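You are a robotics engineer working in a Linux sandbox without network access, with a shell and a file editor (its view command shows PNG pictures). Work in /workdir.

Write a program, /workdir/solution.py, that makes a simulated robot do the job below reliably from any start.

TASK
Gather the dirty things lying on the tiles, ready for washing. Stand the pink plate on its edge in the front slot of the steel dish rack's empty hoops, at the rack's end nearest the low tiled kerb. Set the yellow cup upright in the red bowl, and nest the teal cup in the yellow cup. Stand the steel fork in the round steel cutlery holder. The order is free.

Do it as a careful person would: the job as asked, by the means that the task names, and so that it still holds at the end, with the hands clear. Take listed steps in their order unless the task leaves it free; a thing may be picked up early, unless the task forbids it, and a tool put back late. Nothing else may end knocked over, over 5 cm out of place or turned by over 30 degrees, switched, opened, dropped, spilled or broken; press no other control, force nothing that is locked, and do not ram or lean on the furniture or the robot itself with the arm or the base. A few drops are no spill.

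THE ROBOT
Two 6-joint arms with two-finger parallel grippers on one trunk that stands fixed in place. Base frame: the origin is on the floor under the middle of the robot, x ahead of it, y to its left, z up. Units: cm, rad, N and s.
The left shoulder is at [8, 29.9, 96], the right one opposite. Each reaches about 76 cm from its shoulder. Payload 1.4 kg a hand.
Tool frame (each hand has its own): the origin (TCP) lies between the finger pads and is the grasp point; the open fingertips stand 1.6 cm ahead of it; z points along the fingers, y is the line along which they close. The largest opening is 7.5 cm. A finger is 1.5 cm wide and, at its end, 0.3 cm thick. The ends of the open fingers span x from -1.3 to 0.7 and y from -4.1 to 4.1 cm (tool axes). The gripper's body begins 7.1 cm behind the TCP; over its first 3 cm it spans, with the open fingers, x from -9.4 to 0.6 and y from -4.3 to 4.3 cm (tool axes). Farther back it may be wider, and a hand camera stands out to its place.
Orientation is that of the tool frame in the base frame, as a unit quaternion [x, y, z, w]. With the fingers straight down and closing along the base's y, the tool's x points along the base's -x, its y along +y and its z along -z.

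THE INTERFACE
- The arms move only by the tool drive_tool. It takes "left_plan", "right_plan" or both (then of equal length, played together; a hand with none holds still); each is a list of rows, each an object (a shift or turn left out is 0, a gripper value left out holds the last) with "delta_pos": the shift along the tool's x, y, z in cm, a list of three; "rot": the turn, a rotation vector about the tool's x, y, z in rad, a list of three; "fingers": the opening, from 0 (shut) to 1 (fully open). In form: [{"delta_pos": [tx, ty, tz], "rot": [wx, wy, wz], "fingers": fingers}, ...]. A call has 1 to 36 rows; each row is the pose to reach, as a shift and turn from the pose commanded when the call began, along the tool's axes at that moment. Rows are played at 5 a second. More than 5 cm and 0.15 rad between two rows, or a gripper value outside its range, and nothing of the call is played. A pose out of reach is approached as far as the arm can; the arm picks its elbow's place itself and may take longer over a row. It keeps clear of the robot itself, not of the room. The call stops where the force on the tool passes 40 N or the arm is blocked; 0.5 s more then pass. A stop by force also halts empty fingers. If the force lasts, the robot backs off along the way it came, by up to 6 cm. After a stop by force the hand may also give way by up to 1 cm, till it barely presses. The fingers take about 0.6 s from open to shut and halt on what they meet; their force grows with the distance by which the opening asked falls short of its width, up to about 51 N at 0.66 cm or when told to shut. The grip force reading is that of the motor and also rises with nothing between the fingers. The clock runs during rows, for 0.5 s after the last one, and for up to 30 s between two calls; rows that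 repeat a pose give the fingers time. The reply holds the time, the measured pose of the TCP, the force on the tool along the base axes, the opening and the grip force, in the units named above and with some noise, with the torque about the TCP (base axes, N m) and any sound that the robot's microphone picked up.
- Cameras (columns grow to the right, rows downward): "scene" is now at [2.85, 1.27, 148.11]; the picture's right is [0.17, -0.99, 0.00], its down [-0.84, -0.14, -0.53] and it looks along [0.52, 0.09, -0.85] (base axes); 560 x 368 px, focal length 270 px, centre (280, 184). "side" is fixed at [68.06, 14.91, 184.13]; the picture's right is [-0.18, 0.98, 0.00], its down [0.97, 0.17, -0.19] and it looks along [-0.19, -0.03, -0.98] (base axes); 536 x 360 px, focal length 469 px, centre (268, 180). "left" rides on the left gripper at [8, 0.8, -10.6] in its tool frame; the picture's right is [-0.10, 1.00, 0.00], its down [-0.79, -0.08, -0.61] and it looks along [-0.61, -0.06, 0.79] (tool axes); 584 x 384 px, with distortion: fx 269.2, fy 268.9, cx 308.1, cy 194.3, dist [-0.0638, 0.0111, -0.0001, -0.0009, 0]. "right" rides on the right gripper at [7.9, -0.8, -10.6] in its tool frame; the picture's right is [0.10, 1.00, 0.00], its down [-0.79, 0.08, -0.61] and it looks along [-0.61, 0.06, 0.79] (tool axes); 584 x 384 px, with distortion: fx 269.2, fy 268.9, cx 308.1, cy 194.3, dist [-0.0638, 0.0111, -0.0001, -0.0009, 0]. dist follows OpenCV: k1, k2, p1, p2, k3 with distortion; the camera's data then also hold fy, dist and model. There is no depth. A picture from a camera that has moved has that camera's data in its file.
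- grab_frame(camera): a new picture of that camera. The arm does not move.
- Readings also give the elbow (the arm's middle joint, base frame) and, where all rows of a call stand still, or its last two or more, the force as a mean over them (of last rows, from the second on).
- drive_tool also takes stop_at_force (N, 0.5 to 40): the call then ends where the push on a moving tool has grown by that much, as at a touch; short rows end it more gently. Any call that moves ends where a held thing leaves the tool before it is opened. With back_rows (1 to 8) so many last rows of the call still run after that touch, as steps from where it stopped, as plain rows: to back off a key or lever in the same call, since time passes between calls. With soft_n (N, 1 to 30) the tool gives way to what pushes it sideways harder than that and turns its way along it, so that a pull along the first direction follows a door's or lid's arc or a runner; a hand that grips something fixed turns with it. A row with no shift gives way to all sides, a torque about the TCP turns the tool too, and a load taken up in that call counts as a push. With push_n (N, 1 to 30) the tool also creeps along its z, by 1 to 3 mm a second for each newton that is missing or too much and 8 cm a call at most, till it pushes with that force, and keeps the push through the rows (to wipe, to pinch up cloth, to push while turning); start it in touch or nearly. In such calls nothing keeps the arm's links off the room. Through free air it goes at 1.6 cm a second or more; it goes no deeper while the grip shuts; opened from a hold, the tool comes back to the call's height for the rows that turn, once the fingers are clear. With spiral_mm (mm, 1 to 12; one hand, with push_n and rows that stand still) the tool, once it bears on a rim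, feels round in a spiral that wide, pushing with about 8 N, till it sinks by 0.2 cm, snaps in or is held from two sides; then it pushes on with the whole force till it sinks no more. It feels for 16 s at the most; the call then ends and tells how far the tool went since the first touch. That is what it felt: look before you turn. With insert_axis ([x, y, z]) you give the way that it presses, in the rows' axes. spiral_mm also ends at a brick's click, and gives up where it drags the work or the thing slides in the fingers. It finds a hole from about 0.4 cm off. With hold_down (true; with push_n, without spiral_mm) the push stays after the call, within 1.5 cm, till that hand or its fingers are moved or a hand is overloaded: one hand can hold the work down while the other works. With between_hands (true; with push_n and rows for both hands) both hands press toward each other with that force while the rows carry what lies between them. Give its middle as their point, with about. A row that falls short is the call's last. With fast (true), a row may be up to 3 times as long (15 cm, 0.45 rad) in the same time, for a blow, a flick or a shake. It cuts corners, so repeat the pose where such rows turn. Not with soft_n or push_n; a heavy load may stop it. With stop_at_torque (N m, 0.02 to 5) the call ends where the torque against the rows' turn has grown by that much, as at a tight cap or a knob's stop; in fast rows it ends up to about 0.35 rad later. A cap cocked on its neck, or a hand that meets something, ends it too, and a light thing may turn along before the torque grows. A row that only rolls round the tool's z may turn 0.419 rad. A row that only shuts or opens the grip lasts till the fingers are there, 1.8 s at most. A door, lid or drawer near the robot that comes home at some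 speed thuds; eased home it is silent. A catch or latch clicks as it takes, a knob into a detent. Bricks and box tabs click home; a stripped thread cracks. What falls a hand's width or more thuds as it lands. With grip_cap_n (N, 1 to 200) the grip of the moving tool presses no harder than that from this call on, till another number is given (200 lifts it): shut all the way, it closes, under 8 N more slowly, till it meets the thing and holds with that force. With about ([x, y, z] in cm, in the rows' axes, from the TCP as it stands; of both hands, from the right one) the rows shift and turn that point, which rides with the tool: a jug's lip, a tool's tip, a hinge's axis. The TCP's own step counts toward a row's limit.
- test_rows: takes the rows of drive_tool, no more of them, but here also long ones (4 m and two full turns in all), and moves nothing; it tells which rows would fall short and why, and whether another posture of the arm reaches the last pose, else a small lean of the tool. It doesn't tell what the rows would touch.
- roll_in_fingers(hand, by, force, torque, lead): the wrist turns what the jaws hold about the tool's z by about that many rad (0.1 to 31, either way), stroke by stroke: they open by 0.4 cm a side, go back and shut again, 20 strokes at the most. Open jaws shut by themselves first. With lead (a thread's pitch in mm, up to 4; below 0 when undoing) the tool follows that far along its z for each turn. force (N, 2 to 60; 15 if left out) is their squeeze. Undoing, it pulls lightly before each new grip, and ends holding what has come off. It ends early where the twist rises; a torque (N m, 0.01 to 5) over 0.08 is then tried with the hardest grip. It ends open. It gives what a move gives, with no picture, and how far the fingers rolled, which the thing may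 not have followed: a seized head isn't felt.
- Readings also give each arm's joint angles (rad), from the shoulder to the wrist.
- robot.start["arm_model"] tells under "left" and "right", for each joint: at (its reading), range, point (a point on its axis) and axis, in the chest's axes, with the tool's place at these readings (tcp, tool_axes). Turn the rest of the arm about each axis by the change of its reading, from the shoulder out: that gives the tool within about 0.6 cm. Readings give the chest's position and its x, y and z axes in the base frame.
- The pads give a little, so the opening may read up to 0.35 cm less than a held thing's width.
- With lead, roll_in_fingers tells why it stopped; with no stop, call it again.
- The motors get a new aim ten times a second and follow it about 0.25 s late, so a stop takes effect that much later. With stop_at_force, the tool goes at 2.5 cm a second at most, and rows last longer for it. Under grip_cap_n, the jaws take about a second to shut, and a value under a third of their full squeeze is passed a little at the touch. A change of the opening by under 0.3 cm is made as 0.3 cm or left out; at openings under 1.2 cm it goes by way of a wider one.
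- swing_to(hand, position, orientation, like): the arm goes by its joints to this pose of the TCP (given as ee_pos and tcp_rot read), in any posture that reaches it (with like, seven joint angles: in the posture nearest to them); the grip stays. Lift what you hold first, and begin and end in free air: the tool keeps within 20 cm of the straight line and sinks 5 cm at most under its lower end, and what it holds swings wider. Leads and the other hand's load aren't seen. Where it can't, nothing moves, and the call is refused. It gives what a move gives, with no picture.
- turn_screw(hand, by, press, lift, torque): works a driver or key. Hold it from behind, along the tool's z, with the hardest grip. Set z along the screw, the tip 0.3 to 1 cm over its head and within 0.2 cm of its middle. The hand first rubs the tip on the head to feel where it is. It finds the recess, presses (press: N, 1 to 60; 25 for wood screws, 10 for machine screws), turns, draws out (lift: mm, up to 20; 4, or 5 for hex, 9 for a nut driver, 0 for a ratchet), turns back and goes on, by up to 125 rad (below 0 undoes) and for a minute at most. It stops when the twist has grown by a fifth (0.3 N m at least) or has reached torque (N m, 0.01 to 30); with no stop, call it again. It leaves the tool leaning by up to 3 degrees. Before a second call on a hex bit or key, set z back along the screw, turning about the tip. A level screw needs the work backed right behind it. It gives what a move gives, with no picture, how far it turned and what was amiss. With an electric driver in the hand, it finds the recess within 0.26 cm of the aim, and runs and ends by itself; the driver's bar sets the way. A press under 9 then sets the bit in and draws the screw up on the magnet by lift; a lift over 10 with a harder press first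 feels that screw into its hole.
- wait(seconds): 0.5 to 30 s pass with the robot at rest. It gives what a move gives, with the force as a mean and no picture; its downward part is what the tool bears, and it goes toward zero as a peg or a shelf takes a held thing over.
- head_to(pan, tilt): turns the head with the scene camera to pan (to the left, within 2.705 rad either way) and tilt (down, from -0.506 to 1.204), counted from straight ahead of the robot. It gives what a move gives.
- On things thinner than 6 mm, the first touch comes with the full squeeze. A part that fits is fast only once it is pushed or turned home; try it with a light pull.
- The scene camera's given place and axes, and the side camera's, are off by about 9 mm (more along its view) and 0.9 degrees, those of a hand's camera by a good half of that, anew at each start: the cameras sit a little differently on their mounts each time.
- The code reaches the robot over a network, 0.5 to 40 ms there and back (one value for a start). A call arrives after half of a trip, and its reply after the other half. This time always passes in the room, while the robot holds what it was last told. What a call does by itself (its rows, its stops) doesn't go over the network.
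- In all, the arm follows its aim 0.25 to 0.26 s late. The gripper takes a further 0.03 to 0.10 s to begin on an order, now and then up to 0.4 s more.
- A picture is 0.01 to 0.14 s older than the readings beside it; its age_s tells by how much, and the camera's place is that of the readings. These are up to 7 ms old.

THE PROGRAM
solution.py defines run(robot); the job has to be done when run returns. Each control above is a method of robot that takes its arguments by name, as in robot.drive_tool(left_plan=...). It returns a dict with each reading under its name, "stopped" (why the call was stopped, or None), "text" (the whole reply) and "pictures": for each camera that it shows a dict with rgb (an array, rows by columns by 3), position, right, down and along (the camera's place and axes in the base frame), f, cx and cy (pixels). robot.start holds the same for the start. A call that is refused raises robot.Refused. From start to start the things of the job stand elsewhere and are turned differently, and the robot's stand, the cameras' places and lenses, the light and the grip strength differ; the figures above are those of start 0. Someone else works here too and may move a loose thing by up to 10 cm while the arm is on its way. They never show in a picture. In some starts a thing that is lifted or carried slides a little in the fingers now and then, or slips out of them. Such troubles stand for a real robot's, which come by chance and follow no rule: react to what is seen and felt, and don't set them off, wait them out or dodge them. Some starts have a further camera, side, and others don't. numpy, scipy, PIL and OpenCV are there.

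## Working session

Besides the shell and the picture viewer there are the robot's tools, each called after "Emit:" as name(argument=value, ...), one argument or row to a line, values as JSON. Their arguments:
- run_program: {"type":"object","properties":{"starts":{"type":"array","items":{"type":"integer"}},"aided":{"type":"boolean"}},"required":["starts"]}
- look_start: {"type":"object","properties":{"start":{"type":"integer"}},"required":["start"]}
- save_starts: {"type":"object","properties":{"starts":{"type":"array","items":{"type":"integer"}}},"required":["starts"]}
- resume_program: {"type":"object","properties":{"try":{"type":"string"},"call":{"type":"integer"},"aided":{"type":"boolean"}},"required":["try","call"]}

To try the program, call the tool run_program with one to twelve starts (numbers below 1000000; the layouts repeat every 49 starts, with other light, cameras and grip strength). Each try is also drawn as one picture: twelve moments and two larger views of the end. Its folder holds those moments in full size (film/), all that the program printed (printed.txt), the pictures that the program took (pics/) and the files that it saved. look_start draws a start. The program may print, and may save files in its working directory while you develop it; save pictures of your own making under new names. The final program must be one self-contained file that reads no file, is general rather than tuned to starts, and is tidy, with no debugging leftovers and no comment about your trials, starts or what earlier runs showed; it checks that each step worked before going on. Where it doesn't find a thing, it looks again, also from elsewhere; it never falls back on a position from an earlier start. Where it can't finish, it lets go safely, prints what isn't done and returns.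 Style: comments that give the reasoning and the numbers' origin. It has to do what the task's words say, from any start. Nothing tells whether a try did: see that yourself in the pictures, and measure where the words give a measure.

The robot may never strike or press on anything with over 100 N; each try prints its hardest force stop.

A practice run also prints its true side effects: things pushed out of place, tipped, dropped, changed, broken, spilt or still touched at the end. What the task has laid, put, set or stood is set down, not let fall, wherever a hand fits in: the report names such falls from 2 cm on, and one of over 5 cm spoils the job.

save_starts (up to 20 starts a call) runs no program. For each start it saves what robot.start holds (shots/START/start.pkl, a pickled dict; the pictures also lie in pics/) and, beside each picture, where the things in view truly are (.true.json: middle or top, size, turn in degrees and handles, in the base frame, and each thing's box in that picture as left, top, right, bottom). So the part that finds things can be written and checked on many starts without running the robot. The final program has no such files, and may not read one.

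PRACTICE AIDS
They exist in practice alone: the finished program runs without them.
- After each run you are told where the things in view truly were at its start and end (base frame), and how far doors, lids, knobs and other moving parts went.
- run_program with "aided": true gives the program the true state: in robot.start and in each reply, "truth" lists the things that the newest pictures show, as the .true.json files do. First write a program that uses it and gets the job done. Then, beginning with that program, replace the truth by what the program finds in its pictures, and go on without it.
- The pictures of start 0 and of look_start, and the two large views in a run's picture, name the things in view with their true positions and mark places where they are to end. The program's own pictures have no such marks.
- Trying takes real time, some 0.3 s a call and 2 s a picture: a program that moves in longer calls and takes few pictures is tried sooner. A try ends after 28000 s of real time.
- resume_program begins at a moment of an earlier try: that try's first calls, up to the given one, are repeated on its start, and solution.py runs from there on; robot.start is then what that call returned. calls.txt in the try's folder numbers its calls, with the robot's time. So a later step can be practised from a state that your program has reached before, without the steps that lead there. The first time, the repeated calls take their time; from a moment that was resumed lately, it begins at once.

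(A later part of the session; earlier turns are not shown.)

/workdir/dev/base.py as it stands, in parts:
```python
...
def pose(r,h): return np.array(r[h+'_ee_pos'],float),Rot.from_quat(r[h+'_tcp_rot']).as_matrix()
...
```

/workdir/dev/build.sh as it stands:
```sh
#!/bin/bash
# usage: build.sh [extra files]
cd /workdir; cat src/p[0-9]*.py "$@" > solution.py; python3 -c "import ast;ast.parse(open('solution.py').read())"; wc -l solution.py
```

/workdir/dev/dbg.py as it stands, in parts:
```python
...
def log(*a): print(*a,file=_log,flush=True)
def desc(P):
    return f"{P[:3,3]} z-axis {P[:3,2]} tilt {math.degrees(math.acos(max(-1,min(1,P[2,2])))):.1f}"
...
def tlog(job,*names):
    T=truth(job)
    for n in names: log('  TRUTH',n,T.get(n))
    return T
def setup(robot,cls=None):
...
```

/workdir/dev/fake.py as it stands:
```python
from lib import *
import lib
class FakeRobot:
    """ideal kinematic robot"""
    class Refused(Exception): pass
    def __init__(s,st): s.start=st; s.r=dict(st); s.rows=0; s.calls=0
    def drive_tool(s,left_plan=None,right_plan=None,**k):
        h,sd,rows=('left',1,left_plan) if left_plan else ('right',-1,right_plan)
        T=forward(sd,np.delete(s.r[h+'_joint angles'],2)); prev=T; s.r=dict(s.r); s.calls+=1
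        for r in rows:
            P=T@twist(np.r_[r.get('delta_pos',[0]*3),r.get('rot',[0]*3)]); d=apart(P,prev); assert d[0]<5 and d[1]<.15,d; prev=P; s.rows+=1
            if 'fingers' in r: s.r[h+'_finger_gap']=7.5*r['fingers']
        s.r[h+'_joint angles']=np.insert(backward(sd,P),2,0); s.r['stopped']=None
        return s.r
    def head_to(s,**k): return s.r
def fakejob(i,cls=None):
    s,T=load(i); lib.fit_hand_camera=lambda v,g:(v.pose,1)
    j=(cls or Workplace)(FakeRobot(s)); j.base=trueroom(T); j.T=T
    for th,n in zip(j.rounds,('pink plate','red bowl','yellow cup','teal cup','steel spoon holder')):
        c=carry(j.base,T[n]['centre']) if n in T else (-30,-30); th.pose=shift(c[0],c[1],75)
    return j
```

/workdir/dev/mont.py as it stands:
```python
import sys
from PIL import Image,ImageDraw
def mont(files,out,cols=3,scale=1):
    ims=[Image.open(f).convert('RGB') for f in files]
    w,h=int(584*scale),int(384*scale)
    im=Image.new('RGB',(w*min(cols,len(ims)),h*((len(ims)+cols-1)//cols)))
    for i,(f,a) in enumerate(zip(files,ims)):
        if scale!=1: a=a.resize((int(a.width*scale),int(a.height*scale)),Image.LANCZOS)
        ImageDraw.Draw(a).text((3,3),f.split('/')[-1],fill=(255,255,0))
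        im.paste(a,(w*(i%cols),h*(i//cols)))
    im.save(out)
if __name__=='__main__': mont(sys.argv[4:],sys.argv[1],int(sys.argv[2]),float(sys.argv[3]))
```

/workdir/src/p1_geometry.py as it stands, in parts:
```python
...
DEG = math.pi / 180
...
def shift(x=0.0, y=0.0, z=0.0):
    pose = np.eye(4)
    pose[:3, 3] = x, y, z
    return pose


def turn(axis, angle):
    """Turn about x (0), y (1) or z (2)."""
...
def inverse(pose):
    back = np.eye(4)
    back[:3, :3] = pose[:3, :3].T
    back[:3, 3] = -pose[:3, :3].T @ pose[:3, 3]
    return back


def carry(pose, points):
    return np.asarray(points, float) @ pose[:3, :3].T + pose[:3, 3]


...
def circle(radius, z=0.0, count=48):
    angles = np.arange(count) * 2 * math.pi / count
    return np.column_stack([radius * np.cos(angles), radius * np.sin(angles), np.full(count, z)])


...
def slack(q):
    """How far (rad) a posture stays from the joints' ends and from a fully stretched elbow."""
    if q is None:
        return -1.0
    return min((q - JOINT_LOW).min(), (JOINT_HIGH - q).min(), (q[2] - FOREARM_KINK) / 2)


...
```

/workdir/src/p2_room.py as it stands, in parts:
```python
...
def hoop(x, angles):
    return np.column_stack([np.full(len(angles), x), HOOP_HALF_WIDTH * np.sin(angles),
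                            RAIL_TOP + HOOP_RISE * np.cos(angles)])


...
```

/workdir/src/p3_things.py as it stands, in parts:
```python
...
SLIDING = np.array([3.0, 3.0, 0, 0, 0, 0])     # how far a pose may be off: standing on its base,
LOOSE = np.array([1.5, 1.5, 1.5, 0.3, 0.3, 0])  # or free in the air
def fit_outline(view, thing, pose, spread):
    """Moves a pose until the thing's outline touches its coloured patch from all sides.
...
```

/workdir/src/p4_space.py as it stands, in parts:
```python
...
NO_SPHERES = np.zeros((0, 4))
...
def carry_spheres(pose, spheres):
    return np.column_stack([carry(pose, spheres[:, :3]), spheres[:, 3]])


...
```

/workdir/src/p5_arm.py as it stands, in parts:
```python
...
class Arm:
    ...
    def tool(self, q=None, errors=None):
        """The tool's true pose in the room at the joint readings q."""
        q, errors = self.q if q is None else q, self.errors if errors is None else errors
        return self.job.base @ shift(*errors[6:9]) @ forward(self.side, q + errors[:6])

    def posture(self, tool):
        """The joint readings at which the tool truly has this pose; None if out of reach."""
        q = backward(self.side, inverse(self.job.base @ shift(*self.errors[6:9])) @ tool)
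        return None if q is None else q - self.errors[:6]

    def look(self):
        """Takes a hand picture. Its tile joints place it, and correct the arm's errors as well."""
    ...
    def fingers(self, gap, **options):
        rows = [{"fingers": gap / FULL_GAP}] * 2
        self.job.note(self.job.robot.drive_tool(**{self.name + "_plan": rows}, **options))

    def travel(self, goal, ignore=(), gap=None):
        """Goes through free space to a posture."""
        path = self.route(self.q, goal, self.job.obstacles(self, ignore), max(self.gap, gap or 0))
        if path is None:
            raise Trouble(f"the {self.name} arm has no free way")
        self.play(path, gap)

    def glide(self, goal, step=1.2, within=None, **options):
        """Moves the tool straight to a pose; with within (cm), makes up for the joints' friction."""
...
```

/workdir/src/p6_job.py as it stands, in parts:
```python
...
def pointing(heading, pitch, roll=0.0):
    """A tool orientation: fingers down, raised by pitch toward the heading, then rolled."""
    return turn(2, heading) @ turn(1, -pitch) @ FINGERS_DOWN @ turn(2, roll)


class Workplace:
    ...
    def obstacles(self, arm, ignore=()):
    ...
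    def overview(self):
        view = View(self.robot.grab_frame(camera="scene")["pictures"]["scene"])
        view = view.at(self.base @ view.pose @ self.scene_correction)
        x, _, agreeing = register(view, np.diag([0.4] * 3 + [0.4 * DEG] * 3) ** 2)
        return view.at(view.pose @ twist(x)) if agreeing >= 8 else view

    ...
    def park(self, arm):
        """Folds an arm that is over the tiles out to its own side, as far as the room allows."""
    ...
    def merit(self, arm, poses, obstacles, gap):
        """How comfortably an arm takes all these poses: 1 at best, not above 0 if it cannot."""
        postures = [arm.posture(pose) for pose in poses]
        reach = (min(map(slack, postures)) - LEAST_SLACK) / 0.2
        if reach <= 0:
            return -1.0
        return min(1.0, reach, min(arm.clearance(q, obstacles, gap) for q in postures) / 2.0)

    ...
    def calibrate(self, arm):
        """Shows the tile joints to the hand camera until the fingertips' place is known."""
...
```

View /workdir/m0.png

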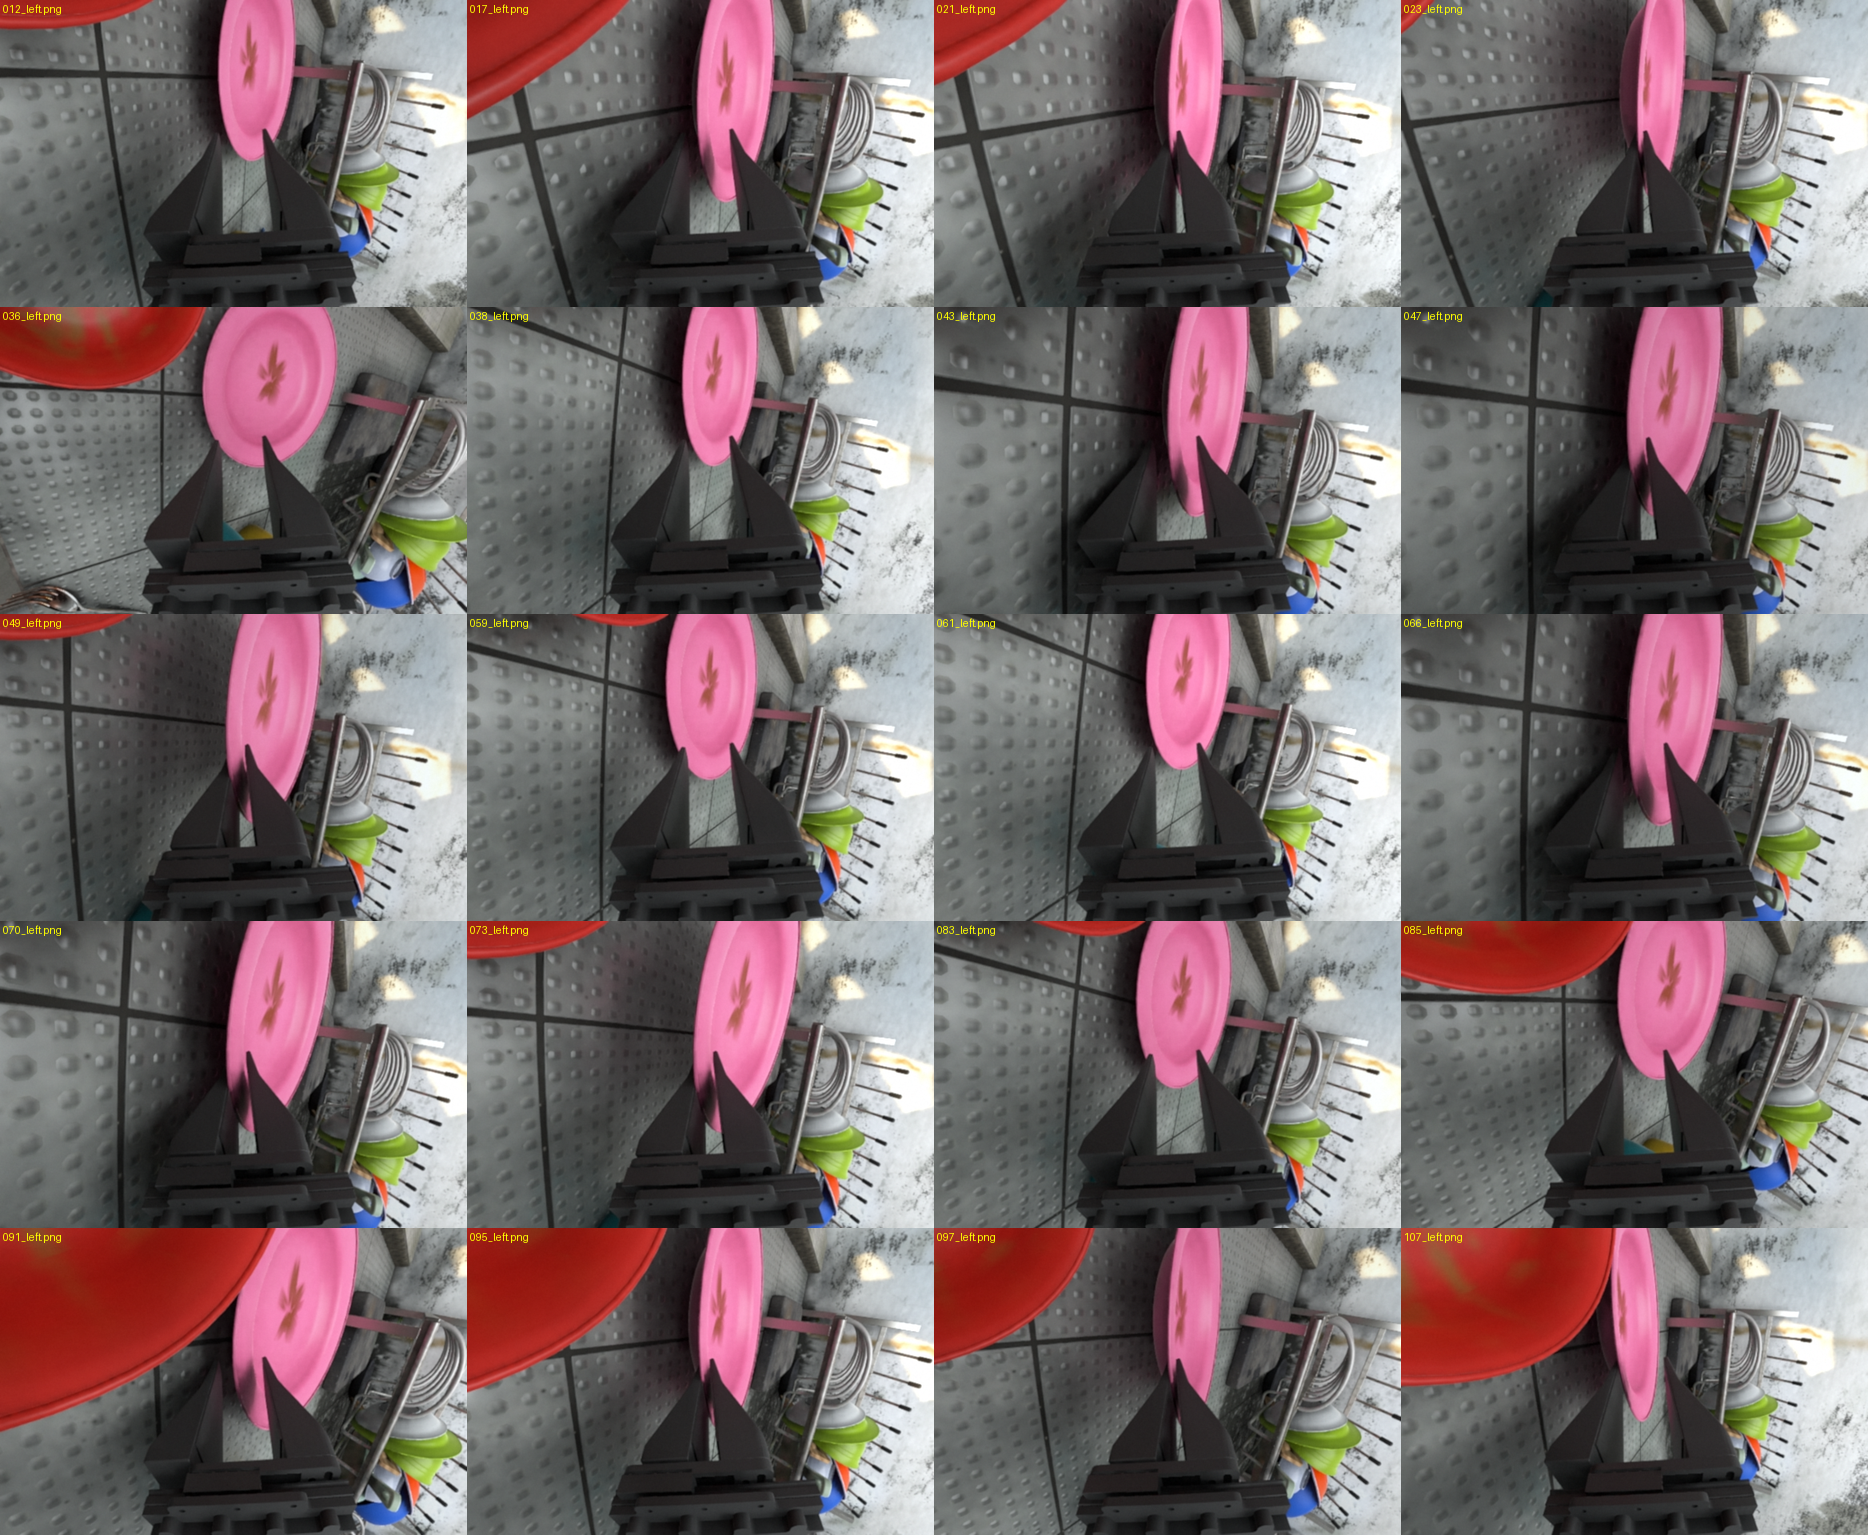

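```bash
cd /workdir/dev; cat > t3.py <<'EOF'
from lib import *
from fake import *
# plate profile (mid surface), thickness .3
prof=np.array([(0,.15),(5.3,.15),(7.7,2.4),(10.6,3.25)])
def plate_gap(P,pts):
    l=carry(inverse(P),pts); rz=np.column_stack([np.hypot(l[:,0],l[:,1]),l[:,2]]); d=[]
    for a,b in zip(prof,prof[1:]):
        t=np.clip((rz-a)@(b-a)/((b-a)@(b-a)),0,1); d.append(np.linalg.norm(rz-a-t[:,None]*(b-a),axis=1))
    return np.min(d)-.2-.5
H1=hoop(-2.9,np.linspace(-1.57,1.57,40)); H2=hoop(3.0,np.linspace(-1.57,1.57,40))
def stand(x,lean,up=0,yaw=0,spin=0):
    return shift(x,-.3,88.5+up)@turn(2,yaw*DEG)@turn(1,-lean*DEG)@shift(z=7.2)@turn(1,-math.pi/2)@shift(z=-3.3)@turn(2,spin*DEG)
if __name__=='__main__':
  for lean in (-10,0,10,20,30,35):
    row=[]
    for up in (0,1.5,3,4.5,6,7.5,9,10.5):
        xs=np.arange(-4,4,.1); g=np.array([(plate_gap(stand(x,lean,up),H1),plate_gap(stand(x,lean,up),H2)) for x in xs]).min(1)
        # keep the branch inside the slot
        k=np.argmax(np.where((xs>-2.8)&(xs<2.5),g,-9)); row.append(f'{xs[k]:5.1f}/{g[k]:4.1f}')
    print(lean,' '.join(row))
  grip=lambda roll:shift(10.7,0,3.2)@pointing(math.pi,60*DEG)@turn(2,roll*DEG)@shift(z=2.0)
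  for i in range(40):
    j=fakejob(i); out=[]
    for a in j.arms:
      for roll in (90,-90):
        r=None
        for lean in range(-5,46,5):
            b=max((min(slack(a.posture(stand(x,lean,up,yaw,spin)@grip(roll))) for x,up in ((0,0),(-1.5,9))),spin,yaw) for spin in range(-90,91,15) for yaw in (0,))
            if b[0]>.08: r=(lean,b[1]); break
        out.append(r)
    print(i,out)
EOF
python3 t3.py
```

```text
-10  -2.1/ 0.1  -2.0/ 0.2  -1.8/ 0.4  -1.6/ 0.4  -1.1/ 0.8  -0.2/ 1.5   0.4/ 2.0   0.6/ 2.5
0  -1.6/ 0.7  -1.6/ 0.7  -1.6/ 0.7  -1.5/ 0.7  -1.0/ 1.3  -0.4/ 1.9  -0.1/ 2.1   0.0/ 2.5
10  -1.1/ 1.0  -1.2/ 1.0  -1.3/ 0.9  -1.3/ 1.1  -0.9/ 1.6  -0.6/ 2.1  -0.6/ 2.2  -0.6/ 2.5
20  -0.5/ 1.2  -0.8/ 1.1  -1.1/ 1.1  -1.0/ 1.4  -0.9/ 1.9  -0.9/ 2.1  -1.1/ 2.2  -1.2/ 2.5
30   0.3/ 1.1  -0.3/ 1.1  -0.7/ 1.2  -0.8/ 1.7  -0.9/ 2.1  -1.3/ 2.1  -1.6/ 2.2  -1.7/ 2.7
35   0.7/ 1.1   0.0/ 1.1  -0.5/ 1.3  -0.7/ 1.7  -1.0/ 2.0  -1.5/ 2.0  -1.9/ 2.2  -1.9/ 2.7
0 [(25, 0), (-5, 90), None, None]
1 [(20, 30), (5, 90), (25, -75), (40, -15)]
2 [None, None, (35, -30), (35, 0)]
3 [(25, 15), (10, 90), (40, -60), (45, -30)]
4 [(40, 15), (25, 75), (25, -75), (30, -30)]
5 [(25, 30), (10, 90), None, None]
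6 [(30, 30), (30, 60), (30, -75), (40, -15)]
7 [(30, 30), (25, 75), (20, -75), (35, -15)]
8 [(35, 15), (30, 60), (30, -75), (45, -15)]
9 [(30, 30), (30, 60), None, None]
10 [(30, 0), (-5, 90), None, None]
11 [(30, 15), (30, 45), None, None]
12 [(20, 15), (-5, 90), None, None]
13 [(40, 0), (-5, 90), None, None]
14 [(30, 15), (30, 60), (45, -60), None]
15 [(25, 15), (10, 90), (30, -75), (40, -15)]
16 [(30, -15), (30, 15), None, None]
17 [(35, 0), (-5, 90), None, None]
18 [(35, 0), (-5, 90), None, None]
19 [(30, 15), (25, 75), (35, -60), (45, -15)]
20 [(30, 30), (25, 75), None, None]
21 [(35, 0), (35, 30), None, None]
22 [(25, 30), (20, 75), None, None]
23 [(25, 30), (20, 75), None, None]
24 [(30, 30), (25, 75), (40, -60), (40, -30)]
25 [(35, 15), (35, 45), None, None]
26 [(30, 30), (30, 60), (40, -60), (45, -30)]
27 [(30, 15), (20, 75), (35, -60), (40, -15)]
28 [(35, 0), (35, 30), None, None]
29 [(35, 0), (-5, 90), None, None]
30 [(25, 30), (20, 75), None, None]
31 [(45, 30), (45, 60), (30, -60), (35, -15)]
32 [(35, 15), (35, 45), (40, -60), (45, -30)]
33 [(35, 15), (30, 60), None, None]
34 [None, None, (0, -90), (20, -30)]
35 [(25, 30), (20, 75), (40, -60), (45, -15)]
36 [(25, 15), (10, 90), (10, -90), (35, -15)]
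37 [(35, 0), (-5, 90), None, None]
38 [(25, 30), (20, 75), None, None]
39 [(30, 30), (25, 75), (0, -90), (30, -15)]
```

```bash
cd /workdir/dev; cat > e_plate2.py <<'EOF'

def plategrip(az,roll,alpha,depth,lift=.3):
    return turn(2,az*DEG)@shift(10.7,0,3.2)@pointing(math.pi,(90-alpha)*DEG)@shift(x=-lift)@turn(2,roll*DEG)@shift(z=depth-1.6)
def stand(x,lean,up=0,spin=0):
    return shift(x,-.3,88.5+up)@turn(1,-lean*DEG)@shift(z=7.2)@turn(1,-math.pi/2)@shift(z=-3.3)@turn(2,spin*DEG)
PATH=[(-8,45,13),(-2.3,40,11),(-1.4,35,6.5),(-.5,35,3),(.3,35,1),(.6,35,0)]
def run(robot):
    job,T=setup(robot); pl=job.plate; C=[]
    for arm in job.arms:
        o=job.obstacles(arm,[pl])
        for roll in (90,-90):
            g=plategrip(0,roll,30,3.7,0)
            s,spin=max((min(slack(arm.posture(stand(*p,spin)@g)) for p in PATH)-abs(spin)/1000,spin) for spin in range(-30,31,10))
            m,az,al=max((job.merit(arm,[shift(z=1.5)@pl.pose@plategrip(az,roll,al,d) for d in (3.7,-3)],o,3),az,al) for az in range(0,360,10) for al in (28,))
            C.append((min(m,(s-.07)/.1),m,s,arm.side,roll,spin,az,al))
    log(np.array(C)); _,_,_,side,roll,spin,az,alpha=max(C); arm=job.arms[side<0]; job.calibrate(arm)
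    G=lambda d:pl.pose@plategrip(az,roll,alpha,d)
    arm.travel(arm.posture(shift(z=2.5)@G(-3)),gap=3)
    P,q=fit_outline(arm.look(),pl,pl.pose,SLIDING); log('refit',P[:3,3]-pl.pose[:3,3],q); pl.pose=P
    arm.glide(G(-1.2),within=.25); arm.glide(G(3.7),step=.8); tlog(job,pl.name)
    arm.fingers(0,grip_cap_n=200); held=inverse(plategrip(0,roll,30,3.7,0))
    arm.glide(shift(z=6)@arm.tool())
    def see(held):
        P,q=fit_outline(arm.look(),pl,arm.tool()@held,LOOSE*[.6,.6,.6,.4,.4,0]); h=inverse(arm.tool())@P
        log('in hand',carry(P,[0,0,1.7]),desc(P),q,'held',h[:3,3],h[:3,2],'angle %.1f'%(math.asin(h[2,2])/DEG)); tlog(job,pl.name); return h
    held=see(held)
    arm.load=carry_spheres(held,np.vstack([np.column_stack([circle(9.3,2.7,16),np.full(16,1.5)]),np.column_stack([circle(5.3,1.7,8),np.full(8,2)])]))
    arm.travel(arm.posture(stand(*PATH[0],spin)@inverse(held)),[pl]); held=see(held); job.overview()
    for p in PATH[1:]:
        arm.glide(stand(*p,spin)@inverse(held),step=.8,within=.3 if p[2]>2 else None); log('want',carry(stand(*p,spin),[0,0,1.7])); tlog(job,pl.name)
    see(held); job.overview()
    arm.fingers(2); tlog(job,pl.name); arm.fingers(4); tlog(job,pl.name); arm.load=NO_SPHERES; arm.look()
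    T0=arm.tool(); s=np.sign(T0[2,1]); tip=np.array([0,-s*2.0,1.6]); p0=carry(T0,tip); log('tip',p0)
    for k in np.arange(1,7)/6:
        p=p0+(np.array([-.8,p0[1],104.0])-p0)*k+[0,0,1.2*math.sin(k*math.pi)]
        for pit in range(0,40,3):
            Tn=shift(*p)@turn(1,-pit*DEG)@shift(*-p0)@T0
            if slack(arm.posture(Tn))>.07: break
        arm.glide(Tn,step=.6); log('tip',carry(arm.tool(),tip),pit); tlog(job,pl.name); arm.look()
    arm.glide(arm.tool()@shift(z=-7)); tlog(job,pl.name); arm.look(); pl.pose=None; job.park(arm); job.overview(); tlog(job,pl.name)
EOF
./build.sh dev/dbg.py dev/e_plate2.py
```

```text
933 solution.py
```

Emit:
run_program(
  starts=[25],
  aided=true,
)

```text
start 25: the program crashed; ended at 32 s after 24 calls; force stops 0; side effects: dirty plate is still touched; picture: runs/009_start25/film.png
truly, at the start (base frame, cm): pink plate middle [52.6, 30.0, 76.7], turned -84.0 degrees; left front plate slot top [82.6, 26.3, 84.5], turned -84.0 degrees; yellow cup middle [53.9, 12.6, 79.0], turned -33.0 degrees; dirty bowl top [33.0, 25.0, 76.0], turned -84.0 degrees; teal cup middle [43.0, 10.7, 79.0], turned 13.0 degrees; dirty cup top [53.9, 12.6, 75.6], turned -33.0 degrees; fork middle [30.5, -1.2, 76.1], turned 79.0 degrees; spoon holder top [55.9, 0.1, 75.4], turned -170.0 degrees; big wash pot middle [53.4, -39.9, 81.3], turned -97.0 degrees; steel wok turner middle [61.8, -35.2, 85.1], turned -152.0 degrees; red bowl middle [33.0, 25.0, 78.2], turned -84.0 degrees; steel spoon holder middle [55.9, 0.1, 80.8], turned -170.0 degrees; blue tap lever middle [45.1, -51.7, 120.2], turned to 0.0 degrees (shut 0.0, open 90.0)
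truly, at the end (base frame, cm): pink plate middle [77.4, 25.2, 105.6], turned 19.0 degrees; left front plate slot top [82.6, 26.3, 84.5], turned -84.0 degrees; yellow cup middle [53.9, 12.6, 79.0], turned -33.0 degrees; dirty bowl top [33.0, 25.0, 76.0], turned -84.0 degrees; teal cup middle [43.0, 10.7, 79.0], turned 13.0 degrees; dirty cup top [53.9, 12.6, 75.6], turned -33.0 degrees; fork middle [30.5, -1.2, 76.1], turned 79.0 degrees; spoon holder top [55.9, 0.1, 75.4], turned -170.0 degrees; big wash pot middle [53.4, -39.9, 81.3], turned -97.0 degrees; steel wok turner middle [61.8, -35.2, 85.1], turned -152.0 degrees; green plate middle [88.8, 13.8, 90.6], turned 8.0 degrees; small white plate middle [88.6, 15.4, 89.1], turned 10.0 degrees; green bowl middle [89.6, 10.2, 93.5], turned 8.0 degrees; small white bowl middle [85.1, 0.8, 92.6], turned 17.0 degrees; wooden spatula middle [89.8, 9.4, 84.6], turned -171.0 degrees; flat grinding stone middle [87.1, 29.2, 76.5], turned -84.0 degrees
truly, parts that move: blue tap lever turns from 0 (shut) to 90 (open) degrees: 0 at the start, 0 to 0 on the way, 0 at the end
Traceback (most recent call last):
  File "solution.py", line 923, in run
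    arm.glide(stand(*p,spin)@inverse(held),step=.8,within=.3 if p[2]>2 else None); log('want',carry(stand(*p,spin),[0,0,1.7])); tlog(job,pl.name)
    ~~~~~~~~~^^^^^^^^^^^^^^^^^^^^^^^^^^^^^^^^^^^^^^^^^^^^^^^^^^^^^^^^^^^^^^^^^^^^
  File "solution.py", line 723, in glide
    raise Trouble(f"the {self.name} arm cannot reach")
<run_path>.Trouble: the left arm cannot reach
```

```bash
cd /workdir; cut -c1-260 runs/009_start25/log.txt;  python3 dev/mont.py m0.png 3 1 $(ls runs/009_start25/pics/*.png | tail -9)
```

```text
   t=4.0 left 11 rows at [-67.61  28.57 102.07] err [ 0.01  0.15 -0.06] 0.8 deg F [1.8 0.8 1.3] gap 7.49 0.0 slack 0.08  
  overview 0
pink plate [-29.56   6.75] q 1.00 err [-0.12 -0.06]
red bowl [-49.65   3.63] q 0.96 err [-0.19 -0.26]
yellow cup [-29.77 -10.82] q 1.00 err [ 0.21 -0.2 ]
teal cup [-40.9  -11.46] q 1.00 err [ 0.11 -0.08]
[[ -1.    -1.     0.3    1.    90.     0.   350.    28.  ]
 [  0.74   0.74   0.3    1.   -90.    30.   130.    28.  ]
 [-10.7   -1.    -1.    -1.    90.     0.   350.    28.  ]
 [-10.7   -1.    -1.    -1.   -90.     0.   350.    28.  ]]
   t=10.2 left 21 rows at [-43.34  -9.05  94.04] err [ 0.16  0.2  -0.02] 0.3 deg F [-6.   2.6 -1.3] gap 7.49 0.1 slack 0.56  
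  look 1 left sd 0.23
   t=14.4 left 16 rows at [-38.55  18.09  83.56] err [0.42 0.14 0.43] 1.2 deg F [-0.5 -0.9  2.2] gap 3.07 0.2 slack 0.47  
  look 2 left sd 0.62
refit [-0.41  0.55  0.  ] 0.5138888888888888
   t=15.9 left 4 rows at [-38.5   17.49  79.84] err [-0.15  0.19  0.06] 0.5 deg F [-0.4  0.6  2.4] gap 3.07 0.1 slack 0.46  
   t=16.6 left 1 rows at [-38.55  17.15  79.56] err [-0.2  -0.14 -0.22] 0.5 deg F [-1.4 -1.2 -1. ] gap 3.07 0.1 slack 0.46  
   t=17.4 left 1 rows at [-38.31  17.21  79.66] err [ 0.05 -0.08 -0.11] 0.3 deg F [-1.5 -1.8  0.1] gap 3.07 0.1 slack 0.46  
   t=19.1 left 6 rows at [-35.3   14.02  78.13] err [0.27 0.04 0.65] 1.1 deg F [-0.7  0.1  3.4] gap 3.07 0.1 slack 0.48  
  TRUTH pink plate {'c': array([-29.45,   6.82,  76.7 ]), 'tilt': 0, 'yaw': -90.0, 'z': [75.0, 78.5], 'size': [21.4, 20.9, 3.5]}
   t=20.5 fingers 0 -> 0.41 57.7 [-35.1   13.88  78.66] F [0.1 1.2 1.3]  
   t=22.1 left 5 rows at [-35.73  13.69  82.74] err [-0.63 -0.19 -1.91] 3.5 deg F [-3.3 -2.1 -1.3] gap 0.38 56.7 slack 0.50  
  look 3 left sd 0.58
in hand [-29.88   6.69  80.35] [-30.01   6.8   78.65] z-axis [ 0.08 -0.06  0.99] tilt 5.8 0.6111111111111112 held [-0.07 -0.6   9.83] [ 0.   -0.92 -0.38] angle -22.4
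  TRUTH pink plate {'c': array([-30.08,   6.58,  80.6 ]), 'tilt': 7, 'yaw': -90.0, 'z': [77.2, 84.0], 'size': [21.4, 20.9, 3.5]}
   t=27.8 left 25 rows at [-18.85   4.2  111.59] err [-0.16 -0.2  -0.76] 1.8 deg F [ 2.7  0.  -1.4] gap 0.31 56.9 slack 0.59  
  look 4 left sd 0.21
in hand [-11.77  -0.45 106.98] [-10.58  -0.38 108.2 ] z-axis [-0.7  -0.04 -0.71] tilt 135.5 0.5972222222222222 held [ 0.13 -0.07  9.92] [-0.01 -0.95 -0.32] angle -18.9
  TRUTH pink plate {'c': array([-11.8 ,  -0.37, 106.8 ]), 'tilt': 136, 'yaw': 12.0, 'z': [97.3, 116.2], 'size': [21.4, 20.9, 3.5]}
  overview 5
   t=30.6 left 9 rows at [-12.46   4.17 113.16] err [-0.38 -0.15  1.77] 1.8 deg F [ 3.8 -0.3  1.3] gap 0.29 57.3 slack 0.20  
   t=31.8 left 3 rows at [-12.18   4.37 111.59] err [-0.1   0.06  0.2 ] 0.3 deg F [-0.1  0.2  1.3] gap 0.29 56.6 slack 0.20  
want [ -5.7   -0.3  106.04]
  TRUTH pink plate {'c': array([ -5.29,  -0.55, 105.6 ]), 'tilt': 130, 'yaw': 13.0, 'z': [95.1, 116.0], 'size': [21.4, 20.9, 3.5]}
```

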